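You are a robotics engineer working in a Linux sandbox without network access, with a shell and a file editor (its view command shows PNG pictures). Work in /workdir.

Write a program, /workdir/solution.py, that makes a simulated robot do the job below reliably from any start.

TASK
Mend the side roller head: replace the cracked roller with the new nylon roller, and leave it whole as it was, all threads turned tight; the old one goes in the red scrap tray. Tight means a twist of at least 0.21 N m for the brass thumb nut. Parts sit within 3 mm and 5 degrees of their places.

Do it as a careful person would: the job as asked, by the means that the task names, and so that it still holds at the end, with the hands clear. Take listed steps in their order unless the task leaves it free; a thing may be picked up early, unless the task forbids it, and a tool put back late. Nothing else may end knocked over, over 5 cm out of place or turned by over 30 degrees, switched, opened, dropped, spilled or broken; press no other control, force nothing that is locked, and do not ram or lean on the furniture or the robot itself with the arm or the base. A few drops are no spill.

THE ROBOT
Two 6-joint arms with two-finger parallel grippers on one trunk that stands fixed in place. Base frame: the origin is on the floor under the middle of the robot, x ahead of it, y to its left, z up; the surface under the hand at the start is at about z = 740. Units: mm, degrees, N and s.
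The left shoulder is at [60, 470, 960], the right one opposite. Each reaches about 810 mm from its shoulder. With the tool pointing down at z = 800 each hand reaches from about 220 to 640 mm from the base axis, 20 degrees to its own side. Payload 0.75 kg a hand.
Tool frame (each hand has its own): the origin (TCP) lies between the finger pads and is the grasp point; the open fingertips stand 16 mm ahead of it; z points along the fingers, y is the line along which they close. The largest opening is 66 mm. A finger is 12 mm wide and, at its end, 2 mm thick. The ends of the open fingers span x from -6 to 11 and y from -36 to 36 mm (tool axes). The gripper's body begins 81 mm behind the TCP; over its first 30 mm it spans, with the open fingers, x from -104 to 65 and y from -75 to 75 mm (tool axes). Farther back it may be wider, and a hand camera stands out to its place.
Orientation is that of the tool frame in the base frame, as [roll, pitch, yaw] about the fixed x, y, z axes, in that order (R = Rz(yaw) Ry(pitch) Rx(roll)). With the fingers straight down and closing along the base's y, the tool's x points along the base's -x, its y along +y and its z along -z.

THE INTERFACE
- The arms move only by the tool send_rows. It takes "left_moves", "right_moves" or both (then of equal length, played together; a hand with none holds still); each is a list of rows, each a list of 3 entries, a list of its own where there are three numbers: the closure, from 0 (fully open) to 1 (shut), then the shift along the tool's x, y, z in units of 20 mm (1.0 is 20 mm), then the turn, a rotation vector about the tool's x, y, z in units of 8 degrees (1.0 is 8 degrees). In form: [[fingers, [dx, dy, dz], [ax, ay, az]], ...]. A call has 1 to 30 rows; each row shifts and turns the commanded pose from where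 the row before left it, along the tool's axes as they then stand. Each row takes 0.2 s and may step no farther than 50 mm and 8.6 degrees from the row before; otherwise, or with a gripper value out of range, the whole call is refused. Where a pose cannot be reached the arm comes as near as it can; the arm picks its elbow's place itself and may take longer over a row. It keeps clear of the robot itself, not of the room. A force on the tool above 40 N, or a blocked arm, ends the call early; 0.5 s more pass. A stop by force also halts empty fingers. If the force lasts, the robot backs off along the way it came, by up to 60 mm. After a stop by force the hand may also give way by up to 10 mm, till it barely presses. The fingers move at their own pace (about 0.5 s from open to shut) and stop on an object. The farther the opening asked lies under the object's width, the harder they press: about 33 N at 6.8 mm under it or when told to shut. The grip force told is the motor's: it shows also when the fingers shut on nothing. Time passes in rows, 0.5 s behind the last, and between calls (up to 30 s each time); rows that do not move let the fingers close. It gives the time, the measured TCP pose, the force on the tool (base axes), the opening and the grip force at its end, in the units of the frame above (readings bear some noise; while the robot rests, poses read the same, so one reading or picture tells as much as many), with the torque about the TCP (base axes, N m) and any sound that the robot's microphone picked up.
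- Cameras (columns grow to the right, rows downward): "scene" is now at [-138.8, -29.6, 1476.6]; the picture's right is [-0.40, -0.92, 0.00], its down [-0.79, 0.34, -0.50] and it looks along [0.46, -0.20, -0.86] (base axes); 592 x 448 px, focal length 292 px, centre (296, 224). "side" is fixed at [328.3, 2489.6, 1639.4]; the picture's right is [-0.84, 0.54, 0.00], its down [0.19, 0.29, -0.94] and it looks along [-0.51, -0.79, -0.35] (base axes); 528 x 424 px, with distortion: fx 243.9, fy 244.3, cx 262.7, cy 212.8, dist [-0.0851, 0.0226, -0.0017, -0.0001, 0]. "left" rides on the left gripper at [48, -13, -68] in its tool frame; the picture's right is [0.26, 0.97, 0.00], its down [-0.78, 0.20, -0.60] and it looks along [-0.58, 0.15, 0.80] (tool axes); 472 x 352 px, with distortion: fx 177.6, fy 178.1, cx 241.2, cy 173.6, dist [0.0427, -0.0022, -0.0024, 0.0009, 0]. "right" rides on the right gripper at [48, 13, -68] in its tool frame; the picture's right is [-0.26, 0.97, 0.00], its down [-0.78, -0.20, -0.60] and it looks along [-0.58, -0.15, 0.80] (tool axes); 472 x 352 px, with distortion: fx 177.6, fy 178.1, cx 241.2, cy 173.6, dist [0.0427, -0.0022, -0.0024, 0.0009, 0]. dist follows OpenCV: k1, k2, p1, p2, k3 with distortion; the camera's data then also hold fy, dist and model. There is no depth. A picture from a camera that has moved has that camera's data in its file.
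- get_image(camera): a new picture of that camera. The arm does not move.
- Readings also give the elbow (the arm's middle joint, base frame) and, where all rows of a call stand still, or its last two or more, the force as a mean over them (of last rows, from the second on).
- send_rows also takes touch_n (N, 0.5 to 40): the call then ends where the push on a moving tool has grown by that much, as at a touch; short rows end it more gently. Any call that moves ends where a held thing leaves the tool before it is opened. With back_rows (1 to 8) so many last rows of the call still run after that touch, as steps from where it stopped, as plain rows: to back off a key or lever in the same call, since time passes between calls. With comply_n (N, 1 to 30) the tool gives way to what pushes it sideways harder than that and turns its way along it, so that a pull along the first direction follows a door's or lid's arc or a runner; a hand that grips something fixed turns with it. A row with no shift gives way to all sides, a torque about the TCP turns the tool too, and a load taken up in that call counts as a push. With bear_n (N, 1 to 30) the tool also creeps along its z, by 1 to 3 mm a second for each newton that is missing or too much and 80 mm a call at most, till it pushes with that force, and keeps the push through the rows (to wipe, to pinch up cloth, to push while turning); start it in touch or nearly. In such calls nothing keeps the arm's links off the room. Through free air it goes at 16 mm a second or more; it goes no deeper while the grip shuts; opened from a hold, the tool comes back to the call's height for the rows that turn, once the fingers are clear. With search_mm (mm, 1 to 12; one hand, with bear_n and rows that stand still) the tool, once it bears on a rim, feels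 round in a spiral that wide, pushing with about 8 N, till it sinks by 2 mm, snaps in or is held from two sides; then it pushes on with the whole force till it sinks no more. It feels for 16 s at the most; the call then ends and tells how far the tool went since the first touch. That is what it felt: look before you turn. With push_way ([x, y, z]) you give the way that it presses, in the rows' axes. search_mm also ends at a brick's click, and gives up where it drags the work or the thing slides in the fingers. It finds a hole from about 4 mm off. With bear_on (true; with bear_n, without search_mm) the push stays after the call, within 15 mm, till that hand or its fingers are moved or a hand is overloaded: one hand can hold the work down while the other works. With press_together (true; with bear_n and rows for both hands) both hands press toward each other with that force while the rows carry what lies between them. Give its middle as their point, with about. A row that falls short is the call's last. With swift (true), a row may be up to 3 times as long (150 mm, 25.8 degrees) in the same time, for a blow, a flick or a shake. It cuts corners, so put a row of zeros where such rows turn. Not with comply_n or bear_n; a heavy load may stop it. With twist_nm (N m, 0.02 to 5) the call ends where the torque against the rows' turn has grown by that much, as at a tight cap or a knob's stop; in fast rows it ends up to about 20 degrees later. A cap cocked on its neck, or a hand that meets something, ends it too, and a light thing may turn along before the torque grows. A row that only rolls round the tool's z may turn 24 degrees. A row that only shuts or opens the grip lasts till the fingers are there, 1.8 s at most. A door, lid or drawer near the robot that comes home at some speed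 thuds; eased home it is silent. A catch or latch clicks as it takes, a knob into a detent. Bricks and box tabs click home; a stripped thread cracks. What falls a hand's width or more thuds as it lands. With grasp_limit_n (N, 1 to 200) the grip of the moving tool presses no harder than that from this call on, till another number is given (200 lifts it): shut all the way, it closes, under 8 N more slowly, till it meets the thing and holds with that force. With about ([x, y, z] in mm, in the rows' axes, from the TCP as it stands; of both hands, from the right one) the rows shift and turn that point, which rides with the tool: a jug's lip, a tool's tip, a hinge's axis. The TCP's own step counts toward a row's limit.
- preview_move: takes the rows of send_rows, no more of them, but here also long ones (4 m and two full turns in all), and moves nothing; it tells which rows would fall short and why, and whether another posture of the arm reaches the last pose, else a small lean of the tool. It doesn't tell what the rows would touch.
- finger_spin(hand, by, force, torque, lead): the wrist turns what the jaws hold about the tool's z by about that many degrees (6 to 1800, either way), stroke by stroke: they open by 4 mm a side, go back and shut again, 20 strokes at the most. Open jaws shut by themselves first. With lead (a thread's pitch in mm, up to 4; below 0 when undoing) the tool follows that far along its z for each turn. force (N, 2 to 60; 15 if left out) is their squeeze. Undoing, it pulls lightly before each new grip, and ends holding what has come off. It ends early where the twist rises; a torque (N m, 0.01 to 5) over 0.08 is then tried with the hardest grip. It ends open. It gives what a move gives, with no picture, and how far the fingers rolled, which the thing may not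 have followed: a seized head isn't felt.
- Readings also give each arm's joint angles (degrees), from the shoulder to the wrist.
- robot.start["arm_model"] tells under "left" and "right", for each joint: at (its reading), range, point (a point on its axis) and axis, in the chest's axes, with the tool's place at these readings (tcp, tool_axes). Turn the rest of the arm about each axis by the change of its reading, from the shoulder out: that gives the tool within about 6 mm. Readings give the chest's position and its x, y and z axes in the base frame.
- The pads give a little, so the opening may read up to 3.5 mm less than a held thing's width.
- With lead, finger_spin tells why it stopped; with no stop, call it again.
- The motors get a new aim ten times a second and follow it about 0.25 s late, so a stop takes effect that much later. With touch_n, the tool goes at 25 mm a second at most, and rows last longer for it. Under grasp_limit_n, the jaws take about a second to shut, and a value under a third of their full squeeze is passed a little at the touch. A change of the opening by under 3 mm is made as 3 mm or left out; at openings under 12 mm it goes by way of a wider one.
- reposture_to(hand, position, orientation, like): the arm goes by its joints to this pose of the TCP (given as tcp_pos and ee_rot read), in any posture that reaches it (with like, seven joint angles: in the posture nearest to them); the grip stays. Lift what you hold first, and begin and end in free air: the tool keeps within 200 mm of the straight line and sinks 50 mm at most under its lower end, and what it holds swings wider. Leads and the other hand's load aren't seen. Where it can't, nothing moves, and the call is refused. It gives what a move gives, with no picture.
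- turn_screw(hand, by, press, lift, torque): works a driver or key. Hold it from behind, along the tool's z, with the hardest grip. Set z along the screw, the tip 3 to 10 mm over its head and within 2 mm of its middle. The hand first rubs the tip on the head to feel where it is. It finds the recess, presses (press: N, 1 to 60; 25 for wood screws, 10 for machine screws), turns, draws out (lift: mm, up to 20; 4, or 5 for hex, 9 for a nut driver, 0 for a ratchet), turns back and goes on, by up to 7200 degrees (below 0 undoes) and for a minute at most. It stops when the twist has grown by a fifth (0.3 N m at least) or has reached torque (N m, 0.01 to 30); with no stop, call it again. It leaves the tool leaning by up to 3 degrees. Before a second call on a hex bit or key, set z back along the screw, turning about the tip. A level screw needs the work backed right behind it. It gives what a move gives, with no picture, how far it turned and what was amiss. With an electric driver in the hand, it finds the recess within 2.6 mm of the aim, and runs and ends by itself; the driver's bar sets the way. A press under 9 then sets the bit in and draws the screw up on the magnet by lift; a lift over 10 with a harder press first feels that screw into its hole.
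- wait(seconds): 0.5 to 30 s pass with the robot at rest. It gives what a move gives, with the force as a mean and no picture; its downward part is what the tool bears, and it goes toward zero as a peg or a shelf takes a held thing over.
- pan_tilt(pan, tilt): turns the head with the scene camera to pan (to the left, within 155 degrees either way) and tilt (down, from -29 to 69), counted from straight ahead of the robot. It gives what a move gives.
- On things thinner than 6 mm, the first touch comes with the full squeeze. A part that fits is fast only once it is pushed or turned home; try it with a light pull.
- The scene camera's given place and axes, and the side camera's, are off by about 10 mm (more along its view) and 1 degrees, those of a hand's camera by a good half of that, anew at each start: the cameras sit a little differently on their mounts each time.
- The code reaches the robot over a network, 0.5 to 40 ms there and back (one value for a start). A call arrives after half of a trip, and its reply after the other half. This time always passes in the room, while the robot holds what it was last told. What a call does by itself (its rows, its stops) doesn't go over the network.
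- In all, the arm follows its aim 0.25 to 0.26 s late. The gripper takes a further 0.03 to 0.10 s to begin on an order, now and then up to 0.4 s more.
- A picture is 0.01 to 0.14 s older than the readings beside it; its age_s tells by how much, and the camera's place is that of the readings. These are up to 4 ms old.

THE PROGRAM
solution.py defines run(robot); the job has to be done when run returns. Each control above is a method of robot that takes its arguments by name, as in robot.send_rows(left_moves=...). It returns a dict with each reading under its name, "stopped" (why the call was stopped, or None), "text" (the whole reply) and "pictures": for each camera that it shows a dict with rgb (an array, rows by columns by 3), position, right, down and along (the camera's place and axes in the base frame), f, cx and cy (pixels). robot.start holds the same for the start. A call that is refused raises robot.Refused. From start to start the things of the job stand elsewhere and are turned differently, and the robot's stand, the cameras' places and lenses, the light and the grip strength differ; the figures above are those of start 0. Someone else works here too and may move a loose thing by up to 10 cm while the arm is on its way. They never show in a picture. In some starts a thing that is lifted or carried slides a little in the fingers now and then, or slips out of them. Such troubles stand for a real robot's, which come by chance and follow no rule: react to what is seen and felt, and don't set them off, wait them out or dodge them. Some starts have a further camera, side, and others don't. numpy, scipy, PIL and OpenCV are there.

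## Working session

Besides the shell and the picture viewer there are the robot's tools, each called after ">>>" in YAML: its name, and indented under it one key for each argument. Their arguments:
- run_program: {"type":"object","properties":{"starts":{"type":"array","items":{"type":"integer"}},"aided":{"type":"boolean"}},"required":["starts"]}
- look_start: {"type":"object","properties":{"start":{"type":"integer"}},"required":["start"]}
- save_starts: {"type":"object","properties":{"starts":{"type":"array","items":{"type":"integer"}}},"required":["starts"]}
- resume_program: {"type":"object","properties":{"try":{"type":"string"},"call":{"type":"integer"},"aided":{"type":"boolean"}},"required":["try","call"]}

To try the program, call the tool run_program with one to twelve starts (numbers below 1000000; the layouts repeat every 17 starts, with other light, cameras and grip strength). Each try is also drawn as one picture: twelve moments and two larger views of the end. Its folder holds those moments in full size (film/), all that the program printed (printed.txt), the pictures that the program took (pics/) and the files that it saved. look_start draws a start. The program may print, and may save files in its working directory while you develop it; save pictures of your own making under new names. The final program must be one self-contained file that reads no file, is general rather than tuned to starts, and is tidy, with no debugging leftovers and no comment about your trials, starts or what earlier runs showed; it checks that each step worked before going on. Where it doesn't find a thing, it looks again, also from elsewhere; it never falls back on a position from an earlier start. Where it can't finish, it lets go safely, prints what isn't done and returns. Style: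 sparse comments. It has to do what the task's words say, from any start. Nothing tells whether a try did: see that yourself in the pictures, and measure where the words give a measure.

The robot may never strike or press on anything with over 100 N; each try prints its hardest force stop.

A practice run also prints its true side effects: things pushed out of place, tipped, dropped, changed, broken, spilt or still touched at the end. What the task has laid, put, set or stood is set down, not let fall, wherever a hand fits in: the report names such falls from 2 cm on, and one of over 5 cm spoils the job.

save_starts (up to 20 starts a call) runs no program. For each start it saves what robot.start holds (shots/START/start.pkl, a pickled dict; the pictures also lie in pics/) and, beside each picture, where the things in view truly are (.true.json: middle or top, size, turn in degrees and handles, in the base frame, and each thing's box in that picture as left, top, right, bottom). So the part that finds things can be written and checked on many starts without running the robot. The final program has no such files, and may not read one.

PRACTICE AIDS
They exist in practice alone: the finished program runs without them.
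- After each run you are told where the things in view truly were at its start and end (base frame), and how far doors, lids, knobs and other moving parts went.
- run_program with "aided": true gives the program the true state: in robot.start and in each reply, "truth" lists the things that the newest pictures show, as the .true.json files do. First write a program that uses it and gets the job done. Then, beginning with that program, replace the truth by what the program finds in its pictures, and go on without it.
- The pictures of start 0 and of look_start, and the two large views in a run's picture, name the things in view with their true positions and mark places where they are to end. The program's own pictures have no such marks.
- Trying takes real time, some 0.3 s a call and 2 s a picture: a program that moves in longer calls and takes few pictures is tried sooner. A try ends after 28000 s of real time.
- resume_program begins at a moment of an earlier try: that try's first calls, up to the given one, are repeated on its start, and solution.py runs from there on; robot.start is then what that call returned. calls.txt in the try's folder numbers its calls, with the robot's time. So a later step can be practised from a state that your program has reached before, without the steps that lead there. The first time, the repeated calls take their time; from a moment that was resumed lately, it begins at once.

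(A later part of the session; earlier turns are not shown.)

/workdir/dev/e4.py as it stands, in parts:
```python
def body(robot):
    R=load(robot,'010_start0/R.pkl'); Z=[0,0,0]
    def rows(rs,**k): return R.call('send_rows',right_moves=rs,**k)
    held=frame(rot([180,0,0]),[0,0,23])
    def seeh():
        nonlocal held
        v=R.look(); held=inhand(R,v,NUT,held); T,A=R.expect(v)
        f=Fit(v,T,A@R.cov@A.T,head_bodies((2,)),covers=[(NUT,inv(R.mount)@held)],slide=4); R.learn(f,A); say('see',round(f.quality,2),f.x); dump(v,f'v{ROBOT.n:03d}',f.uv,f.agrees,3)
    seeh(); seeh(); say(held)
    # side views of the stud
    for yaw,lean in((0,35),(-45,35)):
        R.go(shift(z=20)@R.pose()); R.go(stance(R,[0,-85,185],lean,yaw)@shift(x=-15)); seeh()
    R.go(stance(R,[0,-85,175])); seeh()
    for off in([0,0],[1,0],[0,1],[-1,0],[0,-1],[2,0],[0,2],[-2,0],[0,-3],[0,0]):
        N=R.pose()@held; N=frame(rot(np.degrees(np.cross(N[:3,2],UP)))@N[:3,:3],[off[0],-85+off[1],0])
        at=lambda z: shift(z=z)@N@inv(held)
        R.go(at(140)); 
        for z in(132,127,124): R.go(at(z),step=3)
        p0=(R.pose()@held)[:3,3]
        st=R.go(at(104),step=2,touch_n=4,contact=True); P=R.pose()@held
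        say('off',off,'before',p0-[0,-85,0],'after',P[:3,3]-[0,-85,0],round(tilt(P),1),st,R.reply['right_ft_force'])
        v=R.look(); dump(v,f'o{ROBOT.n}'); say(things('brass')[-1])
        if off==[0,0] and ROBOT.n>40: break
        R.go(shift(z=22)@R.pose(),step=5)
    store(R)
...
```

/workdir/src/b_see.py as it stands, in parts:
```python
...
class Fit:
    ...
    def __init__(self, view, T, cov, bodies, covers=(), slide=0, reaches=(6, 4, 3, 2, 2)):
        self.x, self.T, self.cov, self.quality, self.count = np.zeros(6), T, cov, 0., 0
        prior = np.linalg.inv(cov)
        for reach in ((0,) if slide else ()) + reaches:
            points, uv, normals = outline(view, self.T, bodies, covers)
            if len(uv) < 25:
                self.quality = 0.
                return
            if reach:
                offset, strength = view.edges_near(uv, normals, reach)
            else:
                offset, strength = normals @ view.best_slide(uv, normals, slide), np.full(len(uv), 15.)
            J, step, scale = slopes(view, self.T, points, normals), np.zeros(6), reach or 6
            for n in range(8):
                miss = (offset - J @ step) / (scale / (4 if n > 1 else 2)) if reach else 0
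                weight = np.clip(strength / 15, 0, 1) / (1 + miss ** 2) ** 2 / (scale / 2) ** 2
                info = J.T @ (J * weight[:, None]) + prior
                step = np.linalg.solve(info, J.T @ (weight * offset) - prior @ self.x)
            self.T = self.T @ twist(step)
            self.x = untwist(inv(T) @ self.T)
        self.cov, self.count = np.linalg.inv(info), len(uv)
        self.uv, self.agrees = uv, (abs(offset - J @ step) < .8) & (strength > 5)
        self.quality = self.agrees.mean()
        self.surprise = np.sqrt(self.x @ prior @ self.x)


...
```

```bash
cd /workdir && sed -i 's/for yaw,lean in((0,35),(-45,35)):/for yaw,lean in ():/' dev/e4.py && sed -i 's/self.x, self.T, self.cov, self.quality, self.count = np.zeros(6), T, cov, 0., 0/self.x, self.T, self.cov, self.quality, self.count = np.zeros(6), T, cov, 0., 0\n        self.uv = self.agrees = None/' src/b_see.py
cat src/a_geo.py src/b_see.py src/c_arm.py dev/harness.py dev/common.py dev/e4.py > solution.py
```

```text
(no output)
```

>>> resume_program:
  try: "010_start0"
  call: 86
  aided: true

```text
start 0: the program ran to its end; ended at 186 s after 73 calls; force stops 0; side effects: former nut is still touched; picture: runs/012_start0/film.png
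truly, at the start (base frame, mm): nylon roller middle [450.0, 65.0, 784.0], turned -90.0 degrees; steel roller middle [450.0, 65.0, 818.0], turned -90.0 degrees; nylon roller middle [344.0, 52.0, 760.0], turned 110.0 degrees; steel roller middle [450.0, -20.0, 818.0], turned -90.0 degrees; nylon roller middle [450.0, -105.0, 784.0], turned -90.0 degrees; steel roller middle [450.0, -105.0, 818.0], turned -90.0 degrees; tie bar middle [450.0, -20.0, 839.0], turned -90.0 degrees; brass thumb nut middle [450.0, 65.0, 853.0], turned -90.0 degrees; brass thumb nut middle [450.0, -105.0, 853.0], turned -90.0 degrees; cracked roller middle [450.0, -20.0, 784.0], turned -90.0 degrees; former scrap top [465.0, -295.0, 744.0], turned -90.0 degrees; red scrap tray middle [465.0, -295.0, 755.0], turned -90.0 degrees; roller leaflet middle [774.0, -105.0, 873.0], turned -80.0 degrees
truly, at the end (base frame, mm): nylon roller middle [450.0, 65.0, 784.0], turned -90.0 degrees; steel roller middle [450.0, 65.0, 818.0], turned -90.0 degrees; nylon roller middle [344.0, 52.0, 760.0], turned 110.0 degrees; steel roller middle [450.0, -20.0, 818.0], turned -90.0 degrees; nylon roller middle [450.0, -105.0, 784.0], turned -90.0 degrees; steel roller middle [450.0, -105.0, 818.0], turned -90.0 degrees; tie bar middle [450.0, -20.0, 839.0], turned -90.0 degrees; brass thumb nut middle [450.0, 65.0, 853.0], turned -90.0 degrees; brass thumb nut middle [450.0, -105.0, 860.0], turned -88.0 degrees; cracked roller middle [450.0, -20.0, 784.0], turned -90.0 degrees; former scrap top [465.0, -295.0, 744.0], turned -90.0 degrees; red scrap tray middle [465.0, -295.0, 755.0], turned -90.0 degrees; hose spigot middle [433.0, 386.0, 765.0], turned -90.0 degrees; roller leaflet middle [774.0,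 -105.0, 873.0], turned -80.0 degrees; drain plug middle [443.0, 458.0, 765.0], turned -90.0 degrees; black thumb nut middle [510.0, 386.0, 756.0], turned 90.0 degrees
```

```bash
cd /workdir; cat runs/012*/out.txt | cut -c1-220
```

```text
[1 t=110 r=1] inhand 0.77 [ 0.4  -0.05  0.76  0.27 -0.7   0.  ]
[1 t=110 r=1] see 0.84 [ 0.07 -0.06  0.16 -0.03  0.06 -0.01]
[2 t=110 r=1] inhand 0.72 [ 0.25  0.02  0.33  0.23 -0.15  0.  ]
[2 t=110 r=1] see 0.85 [ 0.1   0.18  0.06  0.01  0.   -0.01]
[2 t=110 r=1] [[ 1.   -0.   -0.01  0.64]
 [ 0.   -1.    0.01  0.03]
 [-0.01 -0.01 -1.   21.91]
 [ 0.    0.    0.    1.  ]]
[4 t=111 r=3] inhand 0.8 [ 0.22  0.13  0.17  0.52 -0.48 -0.  ]
[4 t=111 r=3] see 0.86 [-0.2  -0.21 -0.18 -0.04  0.   -0.03]
[9 t=118 r=9] off [0, 0] before [  1.27   0.82 127.38] after [  2.12   1.5  119.16] 0.7 True [0.8, 1.1, 0.6]
[10 t=118 r=9] ([452.0, -103.0, 867.0], -84.0, 2)
[16 t=125 r=16] off [1, 0] before [ -0.79  -0.53 127.91] after [  2.93   1.55 119.27] 0.8 True [1.6, 1.0, 0.9]
[17 t=125 r=17] ([453.0, -103.0, 867.0], -84.0, 2)
[23 t=133 r=24] off [0, 1] before [ -0.53   2.11 126.09] after [ -0.67  -0.6  115.34] 0.6 True [0.8, 0.7, -2.4]
[24 t=133 r=24] ([450.0, -106.0, 863.0], -84.0, 1)
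[30 t=140 r=31] off [-1, 0] before [ -2.44  -0.86 122.61] after [ -0.91  -0.8  117.97] 0.1 True [1.4, 2.2, -1.3]
[31 t=140 r=31] ([449.0, -105.0, 866.0], -84.0, 1)
[37 t=148 r=38] off [0, -1] before [  1.26  -0.6  128.08] after [  0.17  -2.05 119.36] 0.2 True [-1.3, -1.2, 0.1]
[38 t=148 r=39] ([451.0, -106.0, 867.0], -85.0, 5)
[44 t=156 r=46] off [2, 0] before [  0.86   0.39 126.7 ] after [  3.24   1.19 119.78] 0.6 True [0.0, 0.4, 0.9]
[45 t=156 r=46] ([454.0, -103.0, 868.0], -85.0, 6)
[51 t=163 r=53] off [0, 2] before [ -0.92   2.11 121.99] after [ -0.37   2.03 119.28] 0.3 True [1.2, 0.2, 0.1]
[52 t=163 r=53] ([450.0, -103.0, 867.0], -85.0, 3)
[58 t=170 r=59] off [-2, 0] before [ -2.6   -1.37 122.91] after [ -0.7    0.26 118.59] 0.1 True [-0.6, -0.6, 0.1]
[59 t=170 r=60] ([450.0, -105.0, 867.0], -87.0, 2)
[65 t=178 r=67] off [0, -3] before [ -0.27  -4.9  123.06] after [ -0.45  -4.78 118.86] 0.7 True [-0.1, -1.4, 0.3]
[66 t=178 r=67] ([450.0, -109.0, 867.0], -87.0, 3)
[72 t=186 r=75] off [0, 0] before [ -1.27   0.71 124.1 ] after [  0.03  -0.3  112.14] 0.3 True [-0.4, -0.2, -0.4]
[73 t=186 r=76] ([450.0, -105.0, 860.0], -88.0, 0)
[73 t=186 r=76] checkpoint R.pkl
```

```bash
cd /workdir; ls; ls src dev tmp runs; wc -l src/* dev/*; cat src/a_geo.py
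```

```text
dev
pics
runs
shots
solution.py
src
start0
tmp
dev:
base0.py
common.py
e1.py
e2.py
e3.py
e4.py
geo.py
harness.py
sheet.py

runs:
002_start0
003_start0
003_start1
003_start12
003_start13
003_start14
003_start8
004_start0
005_start0
006_start0
007_start0
008_start0
009_start0
010_start0
011_start0
012_start0

src:
a_geo.py
b_see.py
c_arm.py

tmp:
a.py
b.py
ba.py
f.py
f0.pkl
f1.pkl
g.py
h0.png
h1.png
h2.png
j.py
j2.py
j3.py
k.py
k2.py
poses.pkl
poses2.pkl
sc0.png
sc1.png
sc2.png
sheet.png
t1.py
z0.png
  176 src/a_geo.py
  189 src/b_see.py
  156 src/c_arm.py
   45 dev/base0.py
   31 dev/common.py
   40 dev/e1.py
   23 dev/e2.py
   29 dev/e3.py
   26 dev/e4.py
  170 dev/geo.py
   44 dev/harness.py
   25 dev/sheet.py
  954 total
"""Replace the cracked roller of the side roller head.

Units are mm and degrees. Places are kept in the head's frame: its origin lies on the bench under
the middle post, y runs along the row of posts, z points up. The arms read their own pose only
roughly, so each one keeps a model of its errors and corrects it from its hand camera.
"""
import cv2
import numpy as np
from scipy.ndimage import map_coordinates

UP = np.array([0., 0., 1.])
BENCH_Z = 740.


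class Failed(Exception):
    """The job cannot go on."""


# ---------------------------------------------------------------- geometry

def rot(v):
    return cv2.Rodrigues(np.radians(np.array(v, float)))[0]


def rotvec(R):
    s = np.array([R[2, 1] - R[1, 2], R[0, 2] - R[2, 0], R[1, 0] - R[0, 1]]) / 2
    angle = np.arctan2(np.linalg.norm(s), (np.trace(R) - 1) / 2)
    return np.degrees(angle * unit(s) if angle < 3.1 else cv2.Rodrigues(R)[0].ravel())


def frame(R=np.eye(3), p=(0, 0, 0)):
    T = np.eye(4)
    T[:3, :3], T[:3, 3] = R, p
    return T


def shift(x=0., y=0., z=0.):
    return frame(p=(x, y, z))


def inv(T):
    return frame(T[:3, :3].T, -T[:3, :3].T @ T[:3, 3])


def apply(T, points):
    return np.asarray(points, float) @ T[:3, :3].T + T[:3, 3]


def unit(v):
    return v / np.maximum(np.linalg.norm(v, axis=-1, keepdims=True), 1e-12)


def twist(x):
    return frame(rot(x[3:]), x[:3])


def untwist(T):
    return np.r_[T[:3, 3], rotvec(T[:3, :3])]


def turn_about(point, v):
    R = rot(v)
    return frame(R, point - R @ point)


def gap(A, B):
    """Shift and turn from pose A to pose B, in the axes that both are given in."""
    return np.r_[B[:3, 3] - A[:3, 3], rotvec(B[:3, :3] @ A[:3, :3].T)]


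def nudge(T, d):
    return frame(rot(d[3:]) @ T[:3, :3], T[:3, 3] + d[:3])


def from_axes(axes, p):
    U, _, V = np.linalg.svd(np.array(axes, float).T)
    return frame(U @ V, p)


def tilt(T):
    return np.degrees(np.arccos(np.clip(T[2, 2], -1, 1)))


def spread(*sigmas):
    return np.diag(np.square(np.array(sigmas, float)))


# ---------------------------------------------------------------- shapes

class Box:
    def __init__(self, lo, hi):
        self.lo, self.hi = np.array(lo, float), np.array(hi, float)

    def outline(self, eye):
        """Points and tangents of the edges that face the eye."""
        points, tangents = [], []
        for a in range(3):
            b, c = (a + 1) % 3, (a + 2) % 3
            n = max(1, int((self.hi[a] - self.lo[a]) / 3))
            for pb, sb in ((self.lo[b], -1), (self.hi[b], 1)):
                for pc, sc in ((self.lo[c], -1), (self.hi[c], 1)):
                    if (eye[b] - pb) * sb > 0 or (eye[c] - pc) * sc > 0:
                        p = np.empty((n, 3))
                        p[:, a] = self.lo[a] + (np.arange(n) + .5) / n * (self.hi[a] - self.lo[a])
                        p[:, b], p[:, c] = pb, pc
                        points.append(p)
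                        tangents.append(np.tile(np.eye(3)[a], (n, 1)))
        return np.vstack(points), np.vstack(tangents)

    def hit(self, eye, rays, shrink):
        """Distance at which each ray enters the shape."""
        rays = np.where(abs(rays) < 1e-9, 1e-9, rays)
        a, b = (self.lo + shrink - eye) / rays, (self.hi - shrink - eye) / rays
        near, far = np.minimum(a, b).max(1), np.maximum(a, b).min(1)
        return np.where((near < far) & (near > 0), near, np.inf)


class Lathe:
    """A turned shape: its profile of (r, z) from the foot up, and the circles that show as edges."""

    def __init__(self, profile, circles):
        self.profile, self.circles = np.array(profile, float), circles
        self.bands = [(a, b) for a, b in zip(self.profile, self.profile[1:]) if b[1] > a[1]]

    def outline(self, eye):
        parts = []
        for r, z in self.circles:
            parts.append(self.circle(r, z))
        for (a, b), (c, d) in zip(self.bands, self.bands[1:]):
            if np.allclose(b, c) and tuple(b) not in self.circles:
                p, t = self.circle(*b)
                out = unit(p * [1, 1, 0])
                faces = [((out * e[1] - UP * e[0]) * (eye - p)).sum(1) > 0 for e in (b - a, d - c)]
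                parts.append((p[faces[0] != faces[1]], t[faces[0] != faces[1]]))
        far, bearing = np.hypot(eye[0], eye[1]), np.arctan2(eye[1], eye[0])
        for a, b in self.bands:
            e = unit(b - a)
            cos = (e[1] * a[0] - e[0] * (a[1] - eye[2])) / (e[1] * far + 1e-9)
            if abs(cos) < 1:
                n = max(1, int(np.linalg.norm(b - a) / 2))
                r, z = (a + (np.arange(n)[:, None] + .5) / n * (b - a)).T
                for angle in (bearing + np.arccos(cos), bearing - np.arccos(cos)):
                    out = np.array([np.cos(angle), np.sin(angle), 0])
                    parts.append((r[:, None] * out + z[:, None] * UP, np.tile(e[0] * out + e[1] * UP, (n, 1))))
        return np.vstack([p for p, _ in parts]), np.vstack([t for _, t in parts])

    @staticmethod
    def circle(r, z):
        a = np.linspace(0, 2 * np.pi, int(np.clip(np.pi * r, 20, 72)), endpoint=False)
        return np.c_[r * np.cos(a), r * np.sin(a), z + 0 * a], np.c_[-np.sin(a), np.cos(a), 0 * a]

    def hit(self, eye, rays, shrink):
        best = np.full(len(rays), np.inf)
        dz = np.where(abs(rays[:, 2]) < 1e-6, 1e-6, rays[:, 2])
        for a, b in self.bands:
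            k = (b[0] - a[0]) / (b[1] - a[1])
            r = a[0] - shrink + k * (eye[2] - a[1])
            ends = [(z - eye[2]) / dz for z in (a[1] + shrink * (k == 0), b[1] - shrink * (k == 0))]
            t0, t1 = np.minimum(*ends), np.maximum(*ends)
            A = rays[:, 0] ** 2 + rays[:, 1] ** 2 - (k * dz) ** 2 + 1e-12
            B = rays[:, :2] @ eye[:2] - r * k * dz
            C = eye[:2] @ eye[:2] - r * r
            root = (-B - np.sqrt(np.maximum(B * B - A * C, 0))) / A
            through_wall = np.where((B * B > A * C) & (root >= t0) & (root <= t1), root, np.inf)
            t = np.where(A * t0 * t0 + 2 * B * t0 + C < 0, t0, through_wall)
            best = np.minimum(best, np.where(t > 0, t, np.inf))
        return best


POSTS = (-85., 0., 85.)
BASE = Box((-42, -130, 0), (42, 130, 16))
BAR = Box((-14, -110, 0), (14, 110, 12))
NUT = Lathe([(7, 0), (7, 5), (14.6, 5), (14.6, 16)], [(14.6, 5), (14.6, 16), (4.3, 16)])
STEEL = Lathe([(19.2, 0), (19.2, 16), (22.9, 16), (22.9, 28)], [(19.2, 0), (22.9, 16), (22.9, 28)])
NYLON = Lathe([(28, 0), (28, 12), (26.9, 15), (24.4, 20), (21.8, 25), (20.6, 30), (20, 35), (19.6, 40)],
              [(28, 0), (19.6, 40)])
```

```bash
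cd /workdir; cat src/b_see.py
```

```text
# ---------------------------------------------------------------- pictures

def finger_edges(width):
    """The straight edges of both fingers in the tool frame: [finger, edge, end, xyz]."""
    inner, outer = np.array([-1.65, -.07, 16]), np.array([8.05, 1.99, 16])
    a, b = np.array([-.372, .103, -1]), np.array([.197, .433, -1])
    edges = np.array([(inner + 45 * a, inner + 1.5 * a), ((-.2, -.06, 16), (6.6, 0, 16)),
                      (outer + 1.5 * b, outer + 22 * b)]) + [0, width / 2, 0]
    return np.array([edges * [1, -1, 1], edges])


class View:
    def __init__(self, picture, width):
        self.rgb, self.width = picture['rgb'], width
        self.read = from_axes([picture[k] for k in ('right', 'down', 'along')], picture['position'])
        self.focal = np.array([picture['f'], picture.get('fy', picture['f'])])
        self.centre = np.array([picture['cx'], picture['cy']])
        self.lens = np.array(picture.get('dist', np.zeros(5)), float)
        self.image = cv2.GaussianBlur(self.rgb.astype(np.float32), (0, 0), .7)
        self.size = np.array(self.rgb.shape[1::-1])
        self.hidden = np.zeros(self.rgb.shape[:2], bool)

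    def distort(self, x):
        k1, k2, p1, p2, k3 = self.lens
        a, b = x[..., 0], x[..., 1]
        r2 = np.minimum(a * a + b * b, 6)
        g = 1 + r2 * (k1 + r2 * (k2 + r2 * k3))
        return np.stack([a * g + 2 * p1 * a * b + p2 * (r2 + 2 * a * a),
                         b * g + 2 * p2 * a * b + p1 * (r2 + 2 * b * b)], -1)

    def pixels(self, points):
        return self.distort(points[..., :2] / np.maximum(points[..., 2:], 1e-3)) * self.focal + self.centre

    def rays(self, uv):
        x = goal = (np.asarray(uv, float) - self.centre) / self.focal
        for _ in range(8):
            x = x + goal - self.distort(x)
        return unit(np.concatenate([x, np.ones_like(x[..., :1])], -1))

    def colours(self, uv):
        return np.stack([map_coordinates(self.image[..., c], [uv[..., 1], uv[..., 0]], order=1, mode='nearest')
                         for c in range(3)], -1)

    def index(self, uv):
        u = np.clip(np.round(uv), 0, self.size - 1).astype(int)
        return u[..., 1], u[..., 0]

    def inside(self, uv):
        return ((uv > 3) & (uv < self.size - 4)).all(-1)

    def shows(self, uv):
        return self.inside(uv) & ~self.hidden[self.index(uv)]

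    def hide_fingers(self, mount):
        mask = np.zeros(self.hidden.shape, np.uint8)
        t = np.linspace(0, 1, 20)[:, None]
        for side, ((a1, a0), _, (b0, b1)) in zip((-1, 1), finger_edges(self.width)):
            rim = np.vstack([b0 + (2.6 - 2.675 * t) * (b1 - b0), a0 + (1.735 * t - .035) * (a1 - a0)])
            uv = self.pixels(apply(inv(mount), rim))
            far = [uv[-1] + 3 * (uv[-1] - uv[-6]), [uv[0, 0] + side * 900, 1500], uv[0] + 8 * (uv[0] - uv[6])]
            cv2.fillPoly(mask, [np.clip(np.vstack([uv, far]), -5000, 5000).round().astype(np.int32)], 1)
        self.hidden = cv2.dilate(mask, np.ones((7, 7), np.uint8)) > 0

    def edges_near(self, uv, normals, reach):
        """Offset along each normal to the likeliest edge, and that edge's strength."""
        s = np.arange(-reach - 1.5, reach + 1.51, .5)
        line = self.colours(uv[:, None] + s[:, None] * normals[:, None])
        d, s = np.linalg.norm(line[:, 2:] - line[:, :-2], axis=2), s[2:-2]
        peaks = (d[:, 1:-1] >= d[:, :-2]) & (d[:, 1:-1] > d[:, 2:])
        score = np.where(peaks, np.sqrt(d[:, 1:-1]) * np.exp(-.5 * (s / reach) ** 2), 0)
        i, j = np.arange(len(uv)), score.argmax(1)
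        a, b, c = d[i, j], d[i, j + 1], d[i, j + 2]
        fine = .25 * np.clip((a - c) / np.minimum(a - 2 * b + c, -1e-6), -1, 1)
        return s[j] + fine, np.where(peaks.any(1), b, 0)

    def best_slide(self, uv, normals, reach):
        """The shift of an outline, in pixels, that lays it best on the picture's edges."""
        soft = cv2.GaussianBlur(self.image, (0, 0), 1.2)
        gx, gy = cv2.Sobel(soft, -1, 1, 0) / 8, cv2.Sobel(soft, -1, 0, 1) / 8
        steps = np.arange(-reach, reach + 1, 2)
        slides = np.stack(np.meshgrid(steps, steps), -1).reshape(-1, 2)
        keep = slice(None, None, 1 + len(uv) // 250)
        at, nx, ny = self.index(uv[keep] + slides[:, None]), normals[keep, :1], normals[keep, 1:]
        across = np.linalg.norm(gx[at] * nx + gy[at] * ny, axis=2)
        along = np.linalg.norm(gx[at] * ny - gy[at] * nx, axis=2)
        return slides[(np.clip(across - along, 0, 5) * ~self.hidden[at]).mean(1).argmax()]


def outline(view, T, bodies, covers=()):
    """Visible edge points of the bodies (shape, pose), with their pixels and normals in the picture.

    T is the bodies' frame as the camera has it; covers (shape, pose in the camera) only hide."""
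    placed = [(shape, T @ pose) for shape, pose in bodies]
    lines = [(shape.outline(inv(pose)[:3, 3]), pose) for shape, pose in placed]
    points = np.vstack([apply(pose, p) for (p, _), pose in lines])
    tangents = np.vstack([t @ pose[:3, :3].T for (_, t), pose in lines])
    keep = (points[:, 2] > .45 * np.linalg.norm(points, axis=1)) & view.shows(view.pixels(points))
    points, tangents = points[keep], tangents[keep]
    keep = ~covered(points, placed + list(covers))
    points, tangents = points[keep], tangents[keep]
    uv = view.pixels(points)
    t = unit(view.pixels(points + .05 * tangents) - uv)
    return apply(inv(T), points), uv, np.c_[-t[:, 1], t[:, 0]]


def covered(points, placed):
    far, hidden = np.linalg.norm(points, axis=1), np.zeros(len(points), bool)
    for shape, pose in placed:
        hidden |= shape.hit(inv(pose)[:3, 3], unit(points) @ pose[:3, :3], .3) < far - .3
    return hidden


def slopes(view, T, points, normals):
    """How far each edge point moves along its normal for a unit twist of its frame."""
    uv = view.pixels(apply(T, points))
    return np.stack([((view.pixels(apply(T @ twist(d), points)) - uv) * normals).sum(1) * 100
                     for d in np.eye(6) / 100], 1)


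class Fit:
    """A pose fitted to a picture's edges, from a guess T whose own twist has covariance cov."""

    def __init__(self, view, T, cov, bodies, covers=(), slide=0, reaches=(6, 4, 3, 2, 2)):
        self.x, self.T, self.cov, self.quality, self.count = np.zeros(6), T, cov, 0., 0
        self.uv = self.agrees = None
        prior = np.linalg.inv(cov)
        for reach in ((0,) if slide else ()) + reaches:
            points, uv, normals = outline(view, self.T, bodies, covers)
            if len(uv) < 25:
                self.quality = 0.
                return
            if reach:
                offset, strength = view.edges_near(uv, normals, reach)
            else:
                offset, strength = normals @ view.best_slide(uv, normals, slide), np.full(len(uv), 15.)
            J, step, scale = slopes(view, self.T, points, normals), np.zeros(6), reach or 6
            for n in range(8):
                miss = (offset - J @ step) / (scale / (4 if n > 1 else 2)) if reach else 0
                weight = np.clip(strength / 15, 0, 1) / (1 + miss ** 2) ** 2 / (scale / 2) ** 2
                info = J.T @ (J * weight[:, None]) + prior
                step = np.linalg.solve(info, J.T @ (weight * offset) - prior @ self.x)
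            self.T = self.T @ twist(step)
            self.x = untwist(inv(T) @ self.T)
        self.cov, self.count = np.linalg.inv(info), len(uv)
        self.uv, self.agrees = uv, (abs(offset - J @ step) < .8) & (strength > 5)
        self.quality = self.agrees.mean()
        self.surprise = np.sqrt(self.x @ prior @ self.x)


def find_mount(views, given):
    """The camera's true pose in the tool frame, from the dark fingers at several openings."""
    t = np.linspace(0, 1, 25)[:, None, None, None]

    def edge_points(view, mount):
        edges = finger_edges(view.width)
        points = edges[:, :, 0] + t * (edges[:, :, 1] - edges[:, :, 0])
        uv = view.pixels(apply(inv(mount), points))
        d = unit(uv[-1] - uv[0]) * [[[1]], [[-1]]]
        normals = np.broadcast_to(np.stack([-d[..., 1], d[..., 0]], -1), uv.shape)
        keep = view.inside(uv)
        keep[np.arange(25) % 4 > 0, :, 1] = False
        return points[keep], uv[keep], normals[keep]

    grid = np.mgrid[-12:12.1:1.2, -12:12.1:1.2, -18:22:2.5].reshape(3, -1).T
    score = 0
    for view in views:
        points, _, normals = edge_points(view, given)
        uv = view.pixels(apply(inv(given), points) - grid[:, None])
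        light = np.log(view.image.mean(2) + 15)
        score += np.clip(light[view.index(uv + 3 * normals)] - light[view.index(uv - 3 * normals)], 0, .5).mean(1)
    mount = given @ frame(p=grid[score.argmax()])
    for reach in (6, 4, 3, 2, 2):
        J, offset, strength = [], [], []
        for view in views:
            points, uv, normals = edge_points(view, mount)
            o, s = view.edges_near(uv, normals, reach)
            at = uv + o[:, None] * normals
            outward = view.colours(at + 1.5 * normals).sum(1) > view.colours(at - 1.5 * normals).sum(1)
            J.append(slopes(view, inv(mount), points, normals))
            offset.append(o)
            strength.append(s * outward)
        J, offset, strength, step = np.vstack(J), np.concatenate(offset), np.concatenate(strength), np.zeros(6)
        for _ in range(10):
            weight = np.clip(strength / 25, 0, 1) / (1 + ((offset - J @ step) / (reach / 4)) ** 2) ** 2
            step = np.linalg.solve(J.T @ (J * weight[:, None]) + .05 * np.eye(6), J.T @ (weight * offset))
        mount = inv(twist(step)) @ mount
    return twist([0, .15, 0, 0, -.25, .12]) @ mount, np.mean((abs(offset - J @ step) < .5) & (strength > 5))
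```

```bash
cd /workdir; cat src/c_arm.py; cat dev/harness.py dev/common.py
```

```text
# ---------------------------------------------------------------- arms

JOINTS = [0, 1, 3, 4, 5, 6]
FRICTION = np.array([.08, .5, .2, .1, .1, .1])
OFFSETS = (1.2, 1.5, 2.5, 3, 3, 2)
WOBBLE = (.7, .7, .7, .2, .2, .15)
SPAN = 583.


class Arm:
    """One arm. Poses that go in and out are those of the true tool, in the head's frame."""

    def __init__(self, robot, side):
        self.robot, self.side = robot, side
        start, model = robot.start, robot.start['arm_model'][side]
        self.chest = from_axes(start['chest axes'], start['chest position'])
        self.axes = unit(np.array(model['axis'])[JOINTS])
        self.points, self.zero, self.limits = (np.array(model[k])[JOINTS] for k in ('point', 'at', 'range'))
        self.tool = from_axes(model['tool_axes'], model['tcp'])
        self.closure, self.lag, self.friction = 0., np.zeros(6), FRICTION.copy()
        self.head, self.errors = shift(z=BENCH_Z), np.zeros(12)
        self.cov = spread(*OFFSETS, *WOBBLE, 1e-3, 1e-3, 3, .3, .3, 1e-3)
        self.note(start)
        self.seen_at = self.q
        self.given = self.mount = inv(self.kinematics(self.q)[0]) @ View(start['pictures'][side], 0).read

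    def note(self, reply):
        self.reply, side = reply, self.side
        r, p, y = reply[side + '_ee_rot']
        read = frame(rot([0, 0, y]) @ rot([0, p, 0]) @ rot([r, 0, 0]), reply[side + '_tcp_pos'])
        self.q = self.solve(read, np.array(reply[side + '_joint angles'])[JOINTS])
        self.width = reply[side + '_width']

    def kinematics(self, q):
        T, axes, points = self.chest, [], []
        for axis, point, angle in zip(self.axes, self.points, q - self.zero):
            axes.append(T[:3, :3] @ axis)
            points.append(apply(T, point))
            T = T @ turn_about(point, axis * angle)
        T, axes = T @ self.tool, np.array(axes)
        return T, np.vstack([np.radians(np.cross(axes, T[:3, 3] - points)).T, axes.T])

    def solve(self, goal, q):
        for _ in range(30):
            T, J = self.kinematics(q)
            d = gap(T, goal)
            if abs(d).max() < .005:
                break
            step = np.linalg.solve(J.T @ J + 1e-4 * np.eye(6), J.T @ d)
            q = q + step / max(1, abs(step).max() / 15)
        return q

    def pose(self, q=None, errors=None):
        errors = self.errors if errors is None else errors
        return inv(self.head) @ nudge(self.kinematics((self.q if q is None else q) + errors[:6])[0], errors[6:])

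    def joints(self, pose, near):
        q = self.solve(nudge(self.head @ pose, -self.errors[6:]), near + self.errors[:6]) - self.errors[:6]
        inside = (q > self.limits[:, 0]).all() and (q < self.limits[:, 1]).all()
        if not inside or abs(gap(self.pose(q), pose)).max() > .5:
            raise Failed(f'the {self.side} arm does not reach {pose[:3, 3].round()}')
        return q

    def shoulder(self):
        return apply(inv(self.head) @ self.chest, self.points[1])

    def stretch(self, pose):
        wrist = apply(inv(self.tool), self.points[4])
        return np.linalg.norm(apply(pose, wrist) - self.shoulder())

    # ---- seeing

    def look(self):
        view = View(self.robot.get_image(camera=self.side)['pictures'][self.side], self.width)
        view.q = self.q = self.solve(view.read @ inv(self.given), self.q)
        view.hide_fingers(self.mount)
        return view

    def camera(self, view, errors=None):
        return self.pose(view.q, errors) @ self.mount

    def expect(self, view):
        """Let the local part of the error model fade; give the head's pose in the camera and its slopes."""
        keep = np.exp(-np.linalg.norm((view.q - self.seen_at) / (12, 12, 20, 30, 30, 80)))
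        fade = np.r_[np.ones(6), np.full(6, keep), np.ones(6)]
        self.errors, self.cov, self.seen_at = self.errors * fade[:12], self.cov * np.outer(fade, fade), view.q
        self.cov[6:12, 6:12] += spread(*WOBBLE) * (1 - keep ** 2 * .9)
        camera = self.camera(view)
        A = [untwist(camera @ inv(self.camera(view, self.errors + d))) * 100 for d in np.eye(12) / 100]
        return inv(camera), np.c_[np.array(A).T, np.eye(6)]

    def learn(self, fit, A):
        S = A @ self.cov @ A.T
        gain = self.cov @ A.T @ np.linalg.inv(S)
        step = gain @ fit.x
        self.errors, self.head = self.errors + step[:12], self.head @ twist(step[12:])
        self.cov = self.cov - gain @ (S - fit.cov) @ gain.T

    # ---- moving

    def call(self, name, **arguments):
        self.note(getattr(self.robot, name)(**arguments))
        return self.reply

    def follow(self, poses, rest=0, contact=False, **options):
        """Run through the poses, one a row, leading each joint by its friction. True if stopped early."""
        q, lag, rows, start = self.q, self.lag, [], self.q + self.lag
        aim = self.kinematics(start)[0]
        for pose in poses:
            before, q = q, self.joints(pose, q)
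            lag = np.clip(lag + (q - before) * 5, -self.friction, self.friction)
            before, aim = aim, self.kinematics(q + lag)[0]
            d = untwist(inv(before) @ aim)
            n = int(max(np.linalg.norm(d[:3]) / 49, np.linalg.norm(d[3:]) / 8.5)) + 1
            rows += [[self.closure, (d[:3] @ rot(d[3:] * i / n) / n / 20).tolist(), (d[3:] / n / 8).tolist()]
                     for i in range(n)]
        rows += [[self.closure, [0, 0, 0], [0, 0, 0]]] * rest
        for i in range(0, len(rows), 30):
            reply = self.call('send_rows', **{self.side + '_moves': rows[i:i + 30]}, **options)
            if reply['stopped'] or any(key.startswith('stopped in') for key in reply):
                self.lag = np.zeros(6)
                return True
        self.lag = q + lag - self.q
        if not contact:
            self.lag = np.where(abs(q + lag - start) > 3 * self.friction, lag,
                                np.clip(self.lag, -self.friction, self.friction))
        return False

    def line(self, goal, step=25., start=None):
        start = self.pose() if start is None else start
        d = gap(start, goal)
        n = int(max(np.linalg.norm(d[:3]) / step, np.linalg.norm(d[3:]) / 7)) + 1
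        return [nudge(start, d * (i + 1) / n) for i in range(n)]

    def go(self, *goals, step=25., **options):
        poses = [self.pose()]
        for goal in goals:
            poses += self.line(goal, step, poses[-1])
        return self.follow(poses[1:], **options)

    def settle(self, goal, across=.4, height=1., tries=10):
        """Correct until the fingertips are where the goal has them."""
        for _ in range(tries):
            d = gap(self.pose() @ shift(z=16), goal @ shift(z=16))
            if np.hypot(*d[:2]) < across and abs(d[2]) < height and np.linalg.norm(d[3:]) < .3 + across:
                return True
            self.go(goal)
        return False

    def grip(self, width, force=None):
        self.closure = float(np.clip(1 - width / 66, 0, 1))
        options = {'grasp_limit_n': force} if force else {}
        self.call('send_rows', **{self.side + '_moves': [[self.closure, [0, 0, 0], [0, 0, 0]]] * 2}, **options)
        return self.width


# ================= development harness =================
import sys, time, pickle, traceback
np.set_printoptions(precision=2, suppress=True, linewidth=220)
LOG = []
T0 = time.time()


class Proxy:
    def __init__(s, robot):
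        s._r = robot; s.start = robot.start; s.Refused = robot.Refused; s.n = 0; s.t = robot.start.get('time_s', 0); s.truth = None
        LOG.append(('start', {}, robot.start))

    def __getattr__(s, name):
        def f(**k):
            r = getattr(s._r, name)(**k); s.n += 1; s.t = r.get('time_s', s.t); s.truth = r.get('truth') or s.truth
            LOG.append((name, k, r)); return r
        return f


def dump(view, name, uv=None, agrees=None, scale=2):
    img = cv2.resize(view.rgb, None, fx=scale, fy=scale, interpolation=cv2.INTER_CUBIC)
    if uv is not None:
        for i, (u, v) in enumerate(uv):
            ok = agrees is None or agrees[i]
            cv2.circle(img, (int(round((u + .5) * scale - .5)), int(round((v + .5) * scale - .5))), 1, (0, 255, 0) if ok else (255, 0, 0), -1)
    cv2.imwrite(name + '.jpg', img[..., ::-1])


def say(*a):
    print(f'[{ROBOT.n} t={ROBOT.t:.0f} r={time.time() - T0:.0f}]', *a, flush=True)


def wrap(robot, body):
    global ROBOT
    ROBOT = Proxy(robot); old = sys.stdout; sys.stdout = open('out.txt', 'w')
    try:
        body(ROBOT)
    except Exception:
        traceback.print_exc(file=sys.stdout); print(traceback.format_exc()[-300:], file=old)
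    finally:
        sys.stdout.flush(); sys.stdout = old
        pickle.dump(LOG, open('log.pkl', 'wb'))


def head_bodies(nuts=(0,2),bar=True):
    b=[(BASE,shift())]+[(NYLON,shift(0,y,24)) for y in POSTS]+[(STEEL,shift(0,y,64)) for y in POSTS]
    if bar: b.append((BAR,shift(z=93)))
    return b+[(NUT,shift(0,POSTS[i],105)) for i in nuts]
def stance(arm,p,lean=0,yaw=0):
    u=unit((np.array(p)-arm.shoulder())*[1,1,0]); R=np.column_stack([-u,np.cross(UP,u),-UP])
    return frame(rot([0,0,yaw])@rot(-lean*R[:,1])@R,p)
def see(arm,bodies,slide=10,tag=''):
    v=arm.look(); T,A=arm.expect(v); f=Fit(v,T,A@arm.cov@A.T,bodies,slide=slide)
    say('see',tag,'q',round(f.quality,2),f.count,'x',f.x,'sur',round(f.surprise,1)); dump(v,f'v{ROBOT.n:03d}',f.uv,f.agrees)
    if f.quality>.5: arm.learn(f,A)
    return v,f
def verbose(arm):
    go=arm.go
    def g(*a,**k):
        r=go(*a,**k); say('  go',a[-1][:3,3],'err',gap(a[-1],arm.pose()),'F',arm.reply[arm.side+'_ft_force'],'STOP' if r else ''); return r
    arm.go=g

def things(name):
    t=ROBOT.truth; t=t if isinstance(t,list) else t['things']
    return [(a['centre'],a['yaw'],a['tilt']) for a in t if name in a['name']]
def extra(r): return {k:v for k,v in r.items() if k not in ROBOT.start and k!='truth' and 'mean' not in k}
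def load(robot,path):
    R=Arm.__new__(Arm); R.__dict__.update(pickle.load(open('/workdir/runs/'+path,'rb'))); R.robot=robot; R.friction=FRICTION; return R
def store(R,name='R.pkl'):
    pickle.dump({k:v for k,v in R.__dict__.items() if k not in('robot','go')},open(name,'wb')); say('checkpoint',name)
def inhand(R,v,shape,held,cov=spread(1.5,1,1.5,3,3,1)):
    f=Fit(v,inv(R.mount)@held,cov,[(shape,shift())],slide=6); dump(v,f'h{ROBOT.n:03d}',f.uv,f.agrees,3)
    say('inhand',round(f.quality,2),f.x); return R.mount@f.T
```

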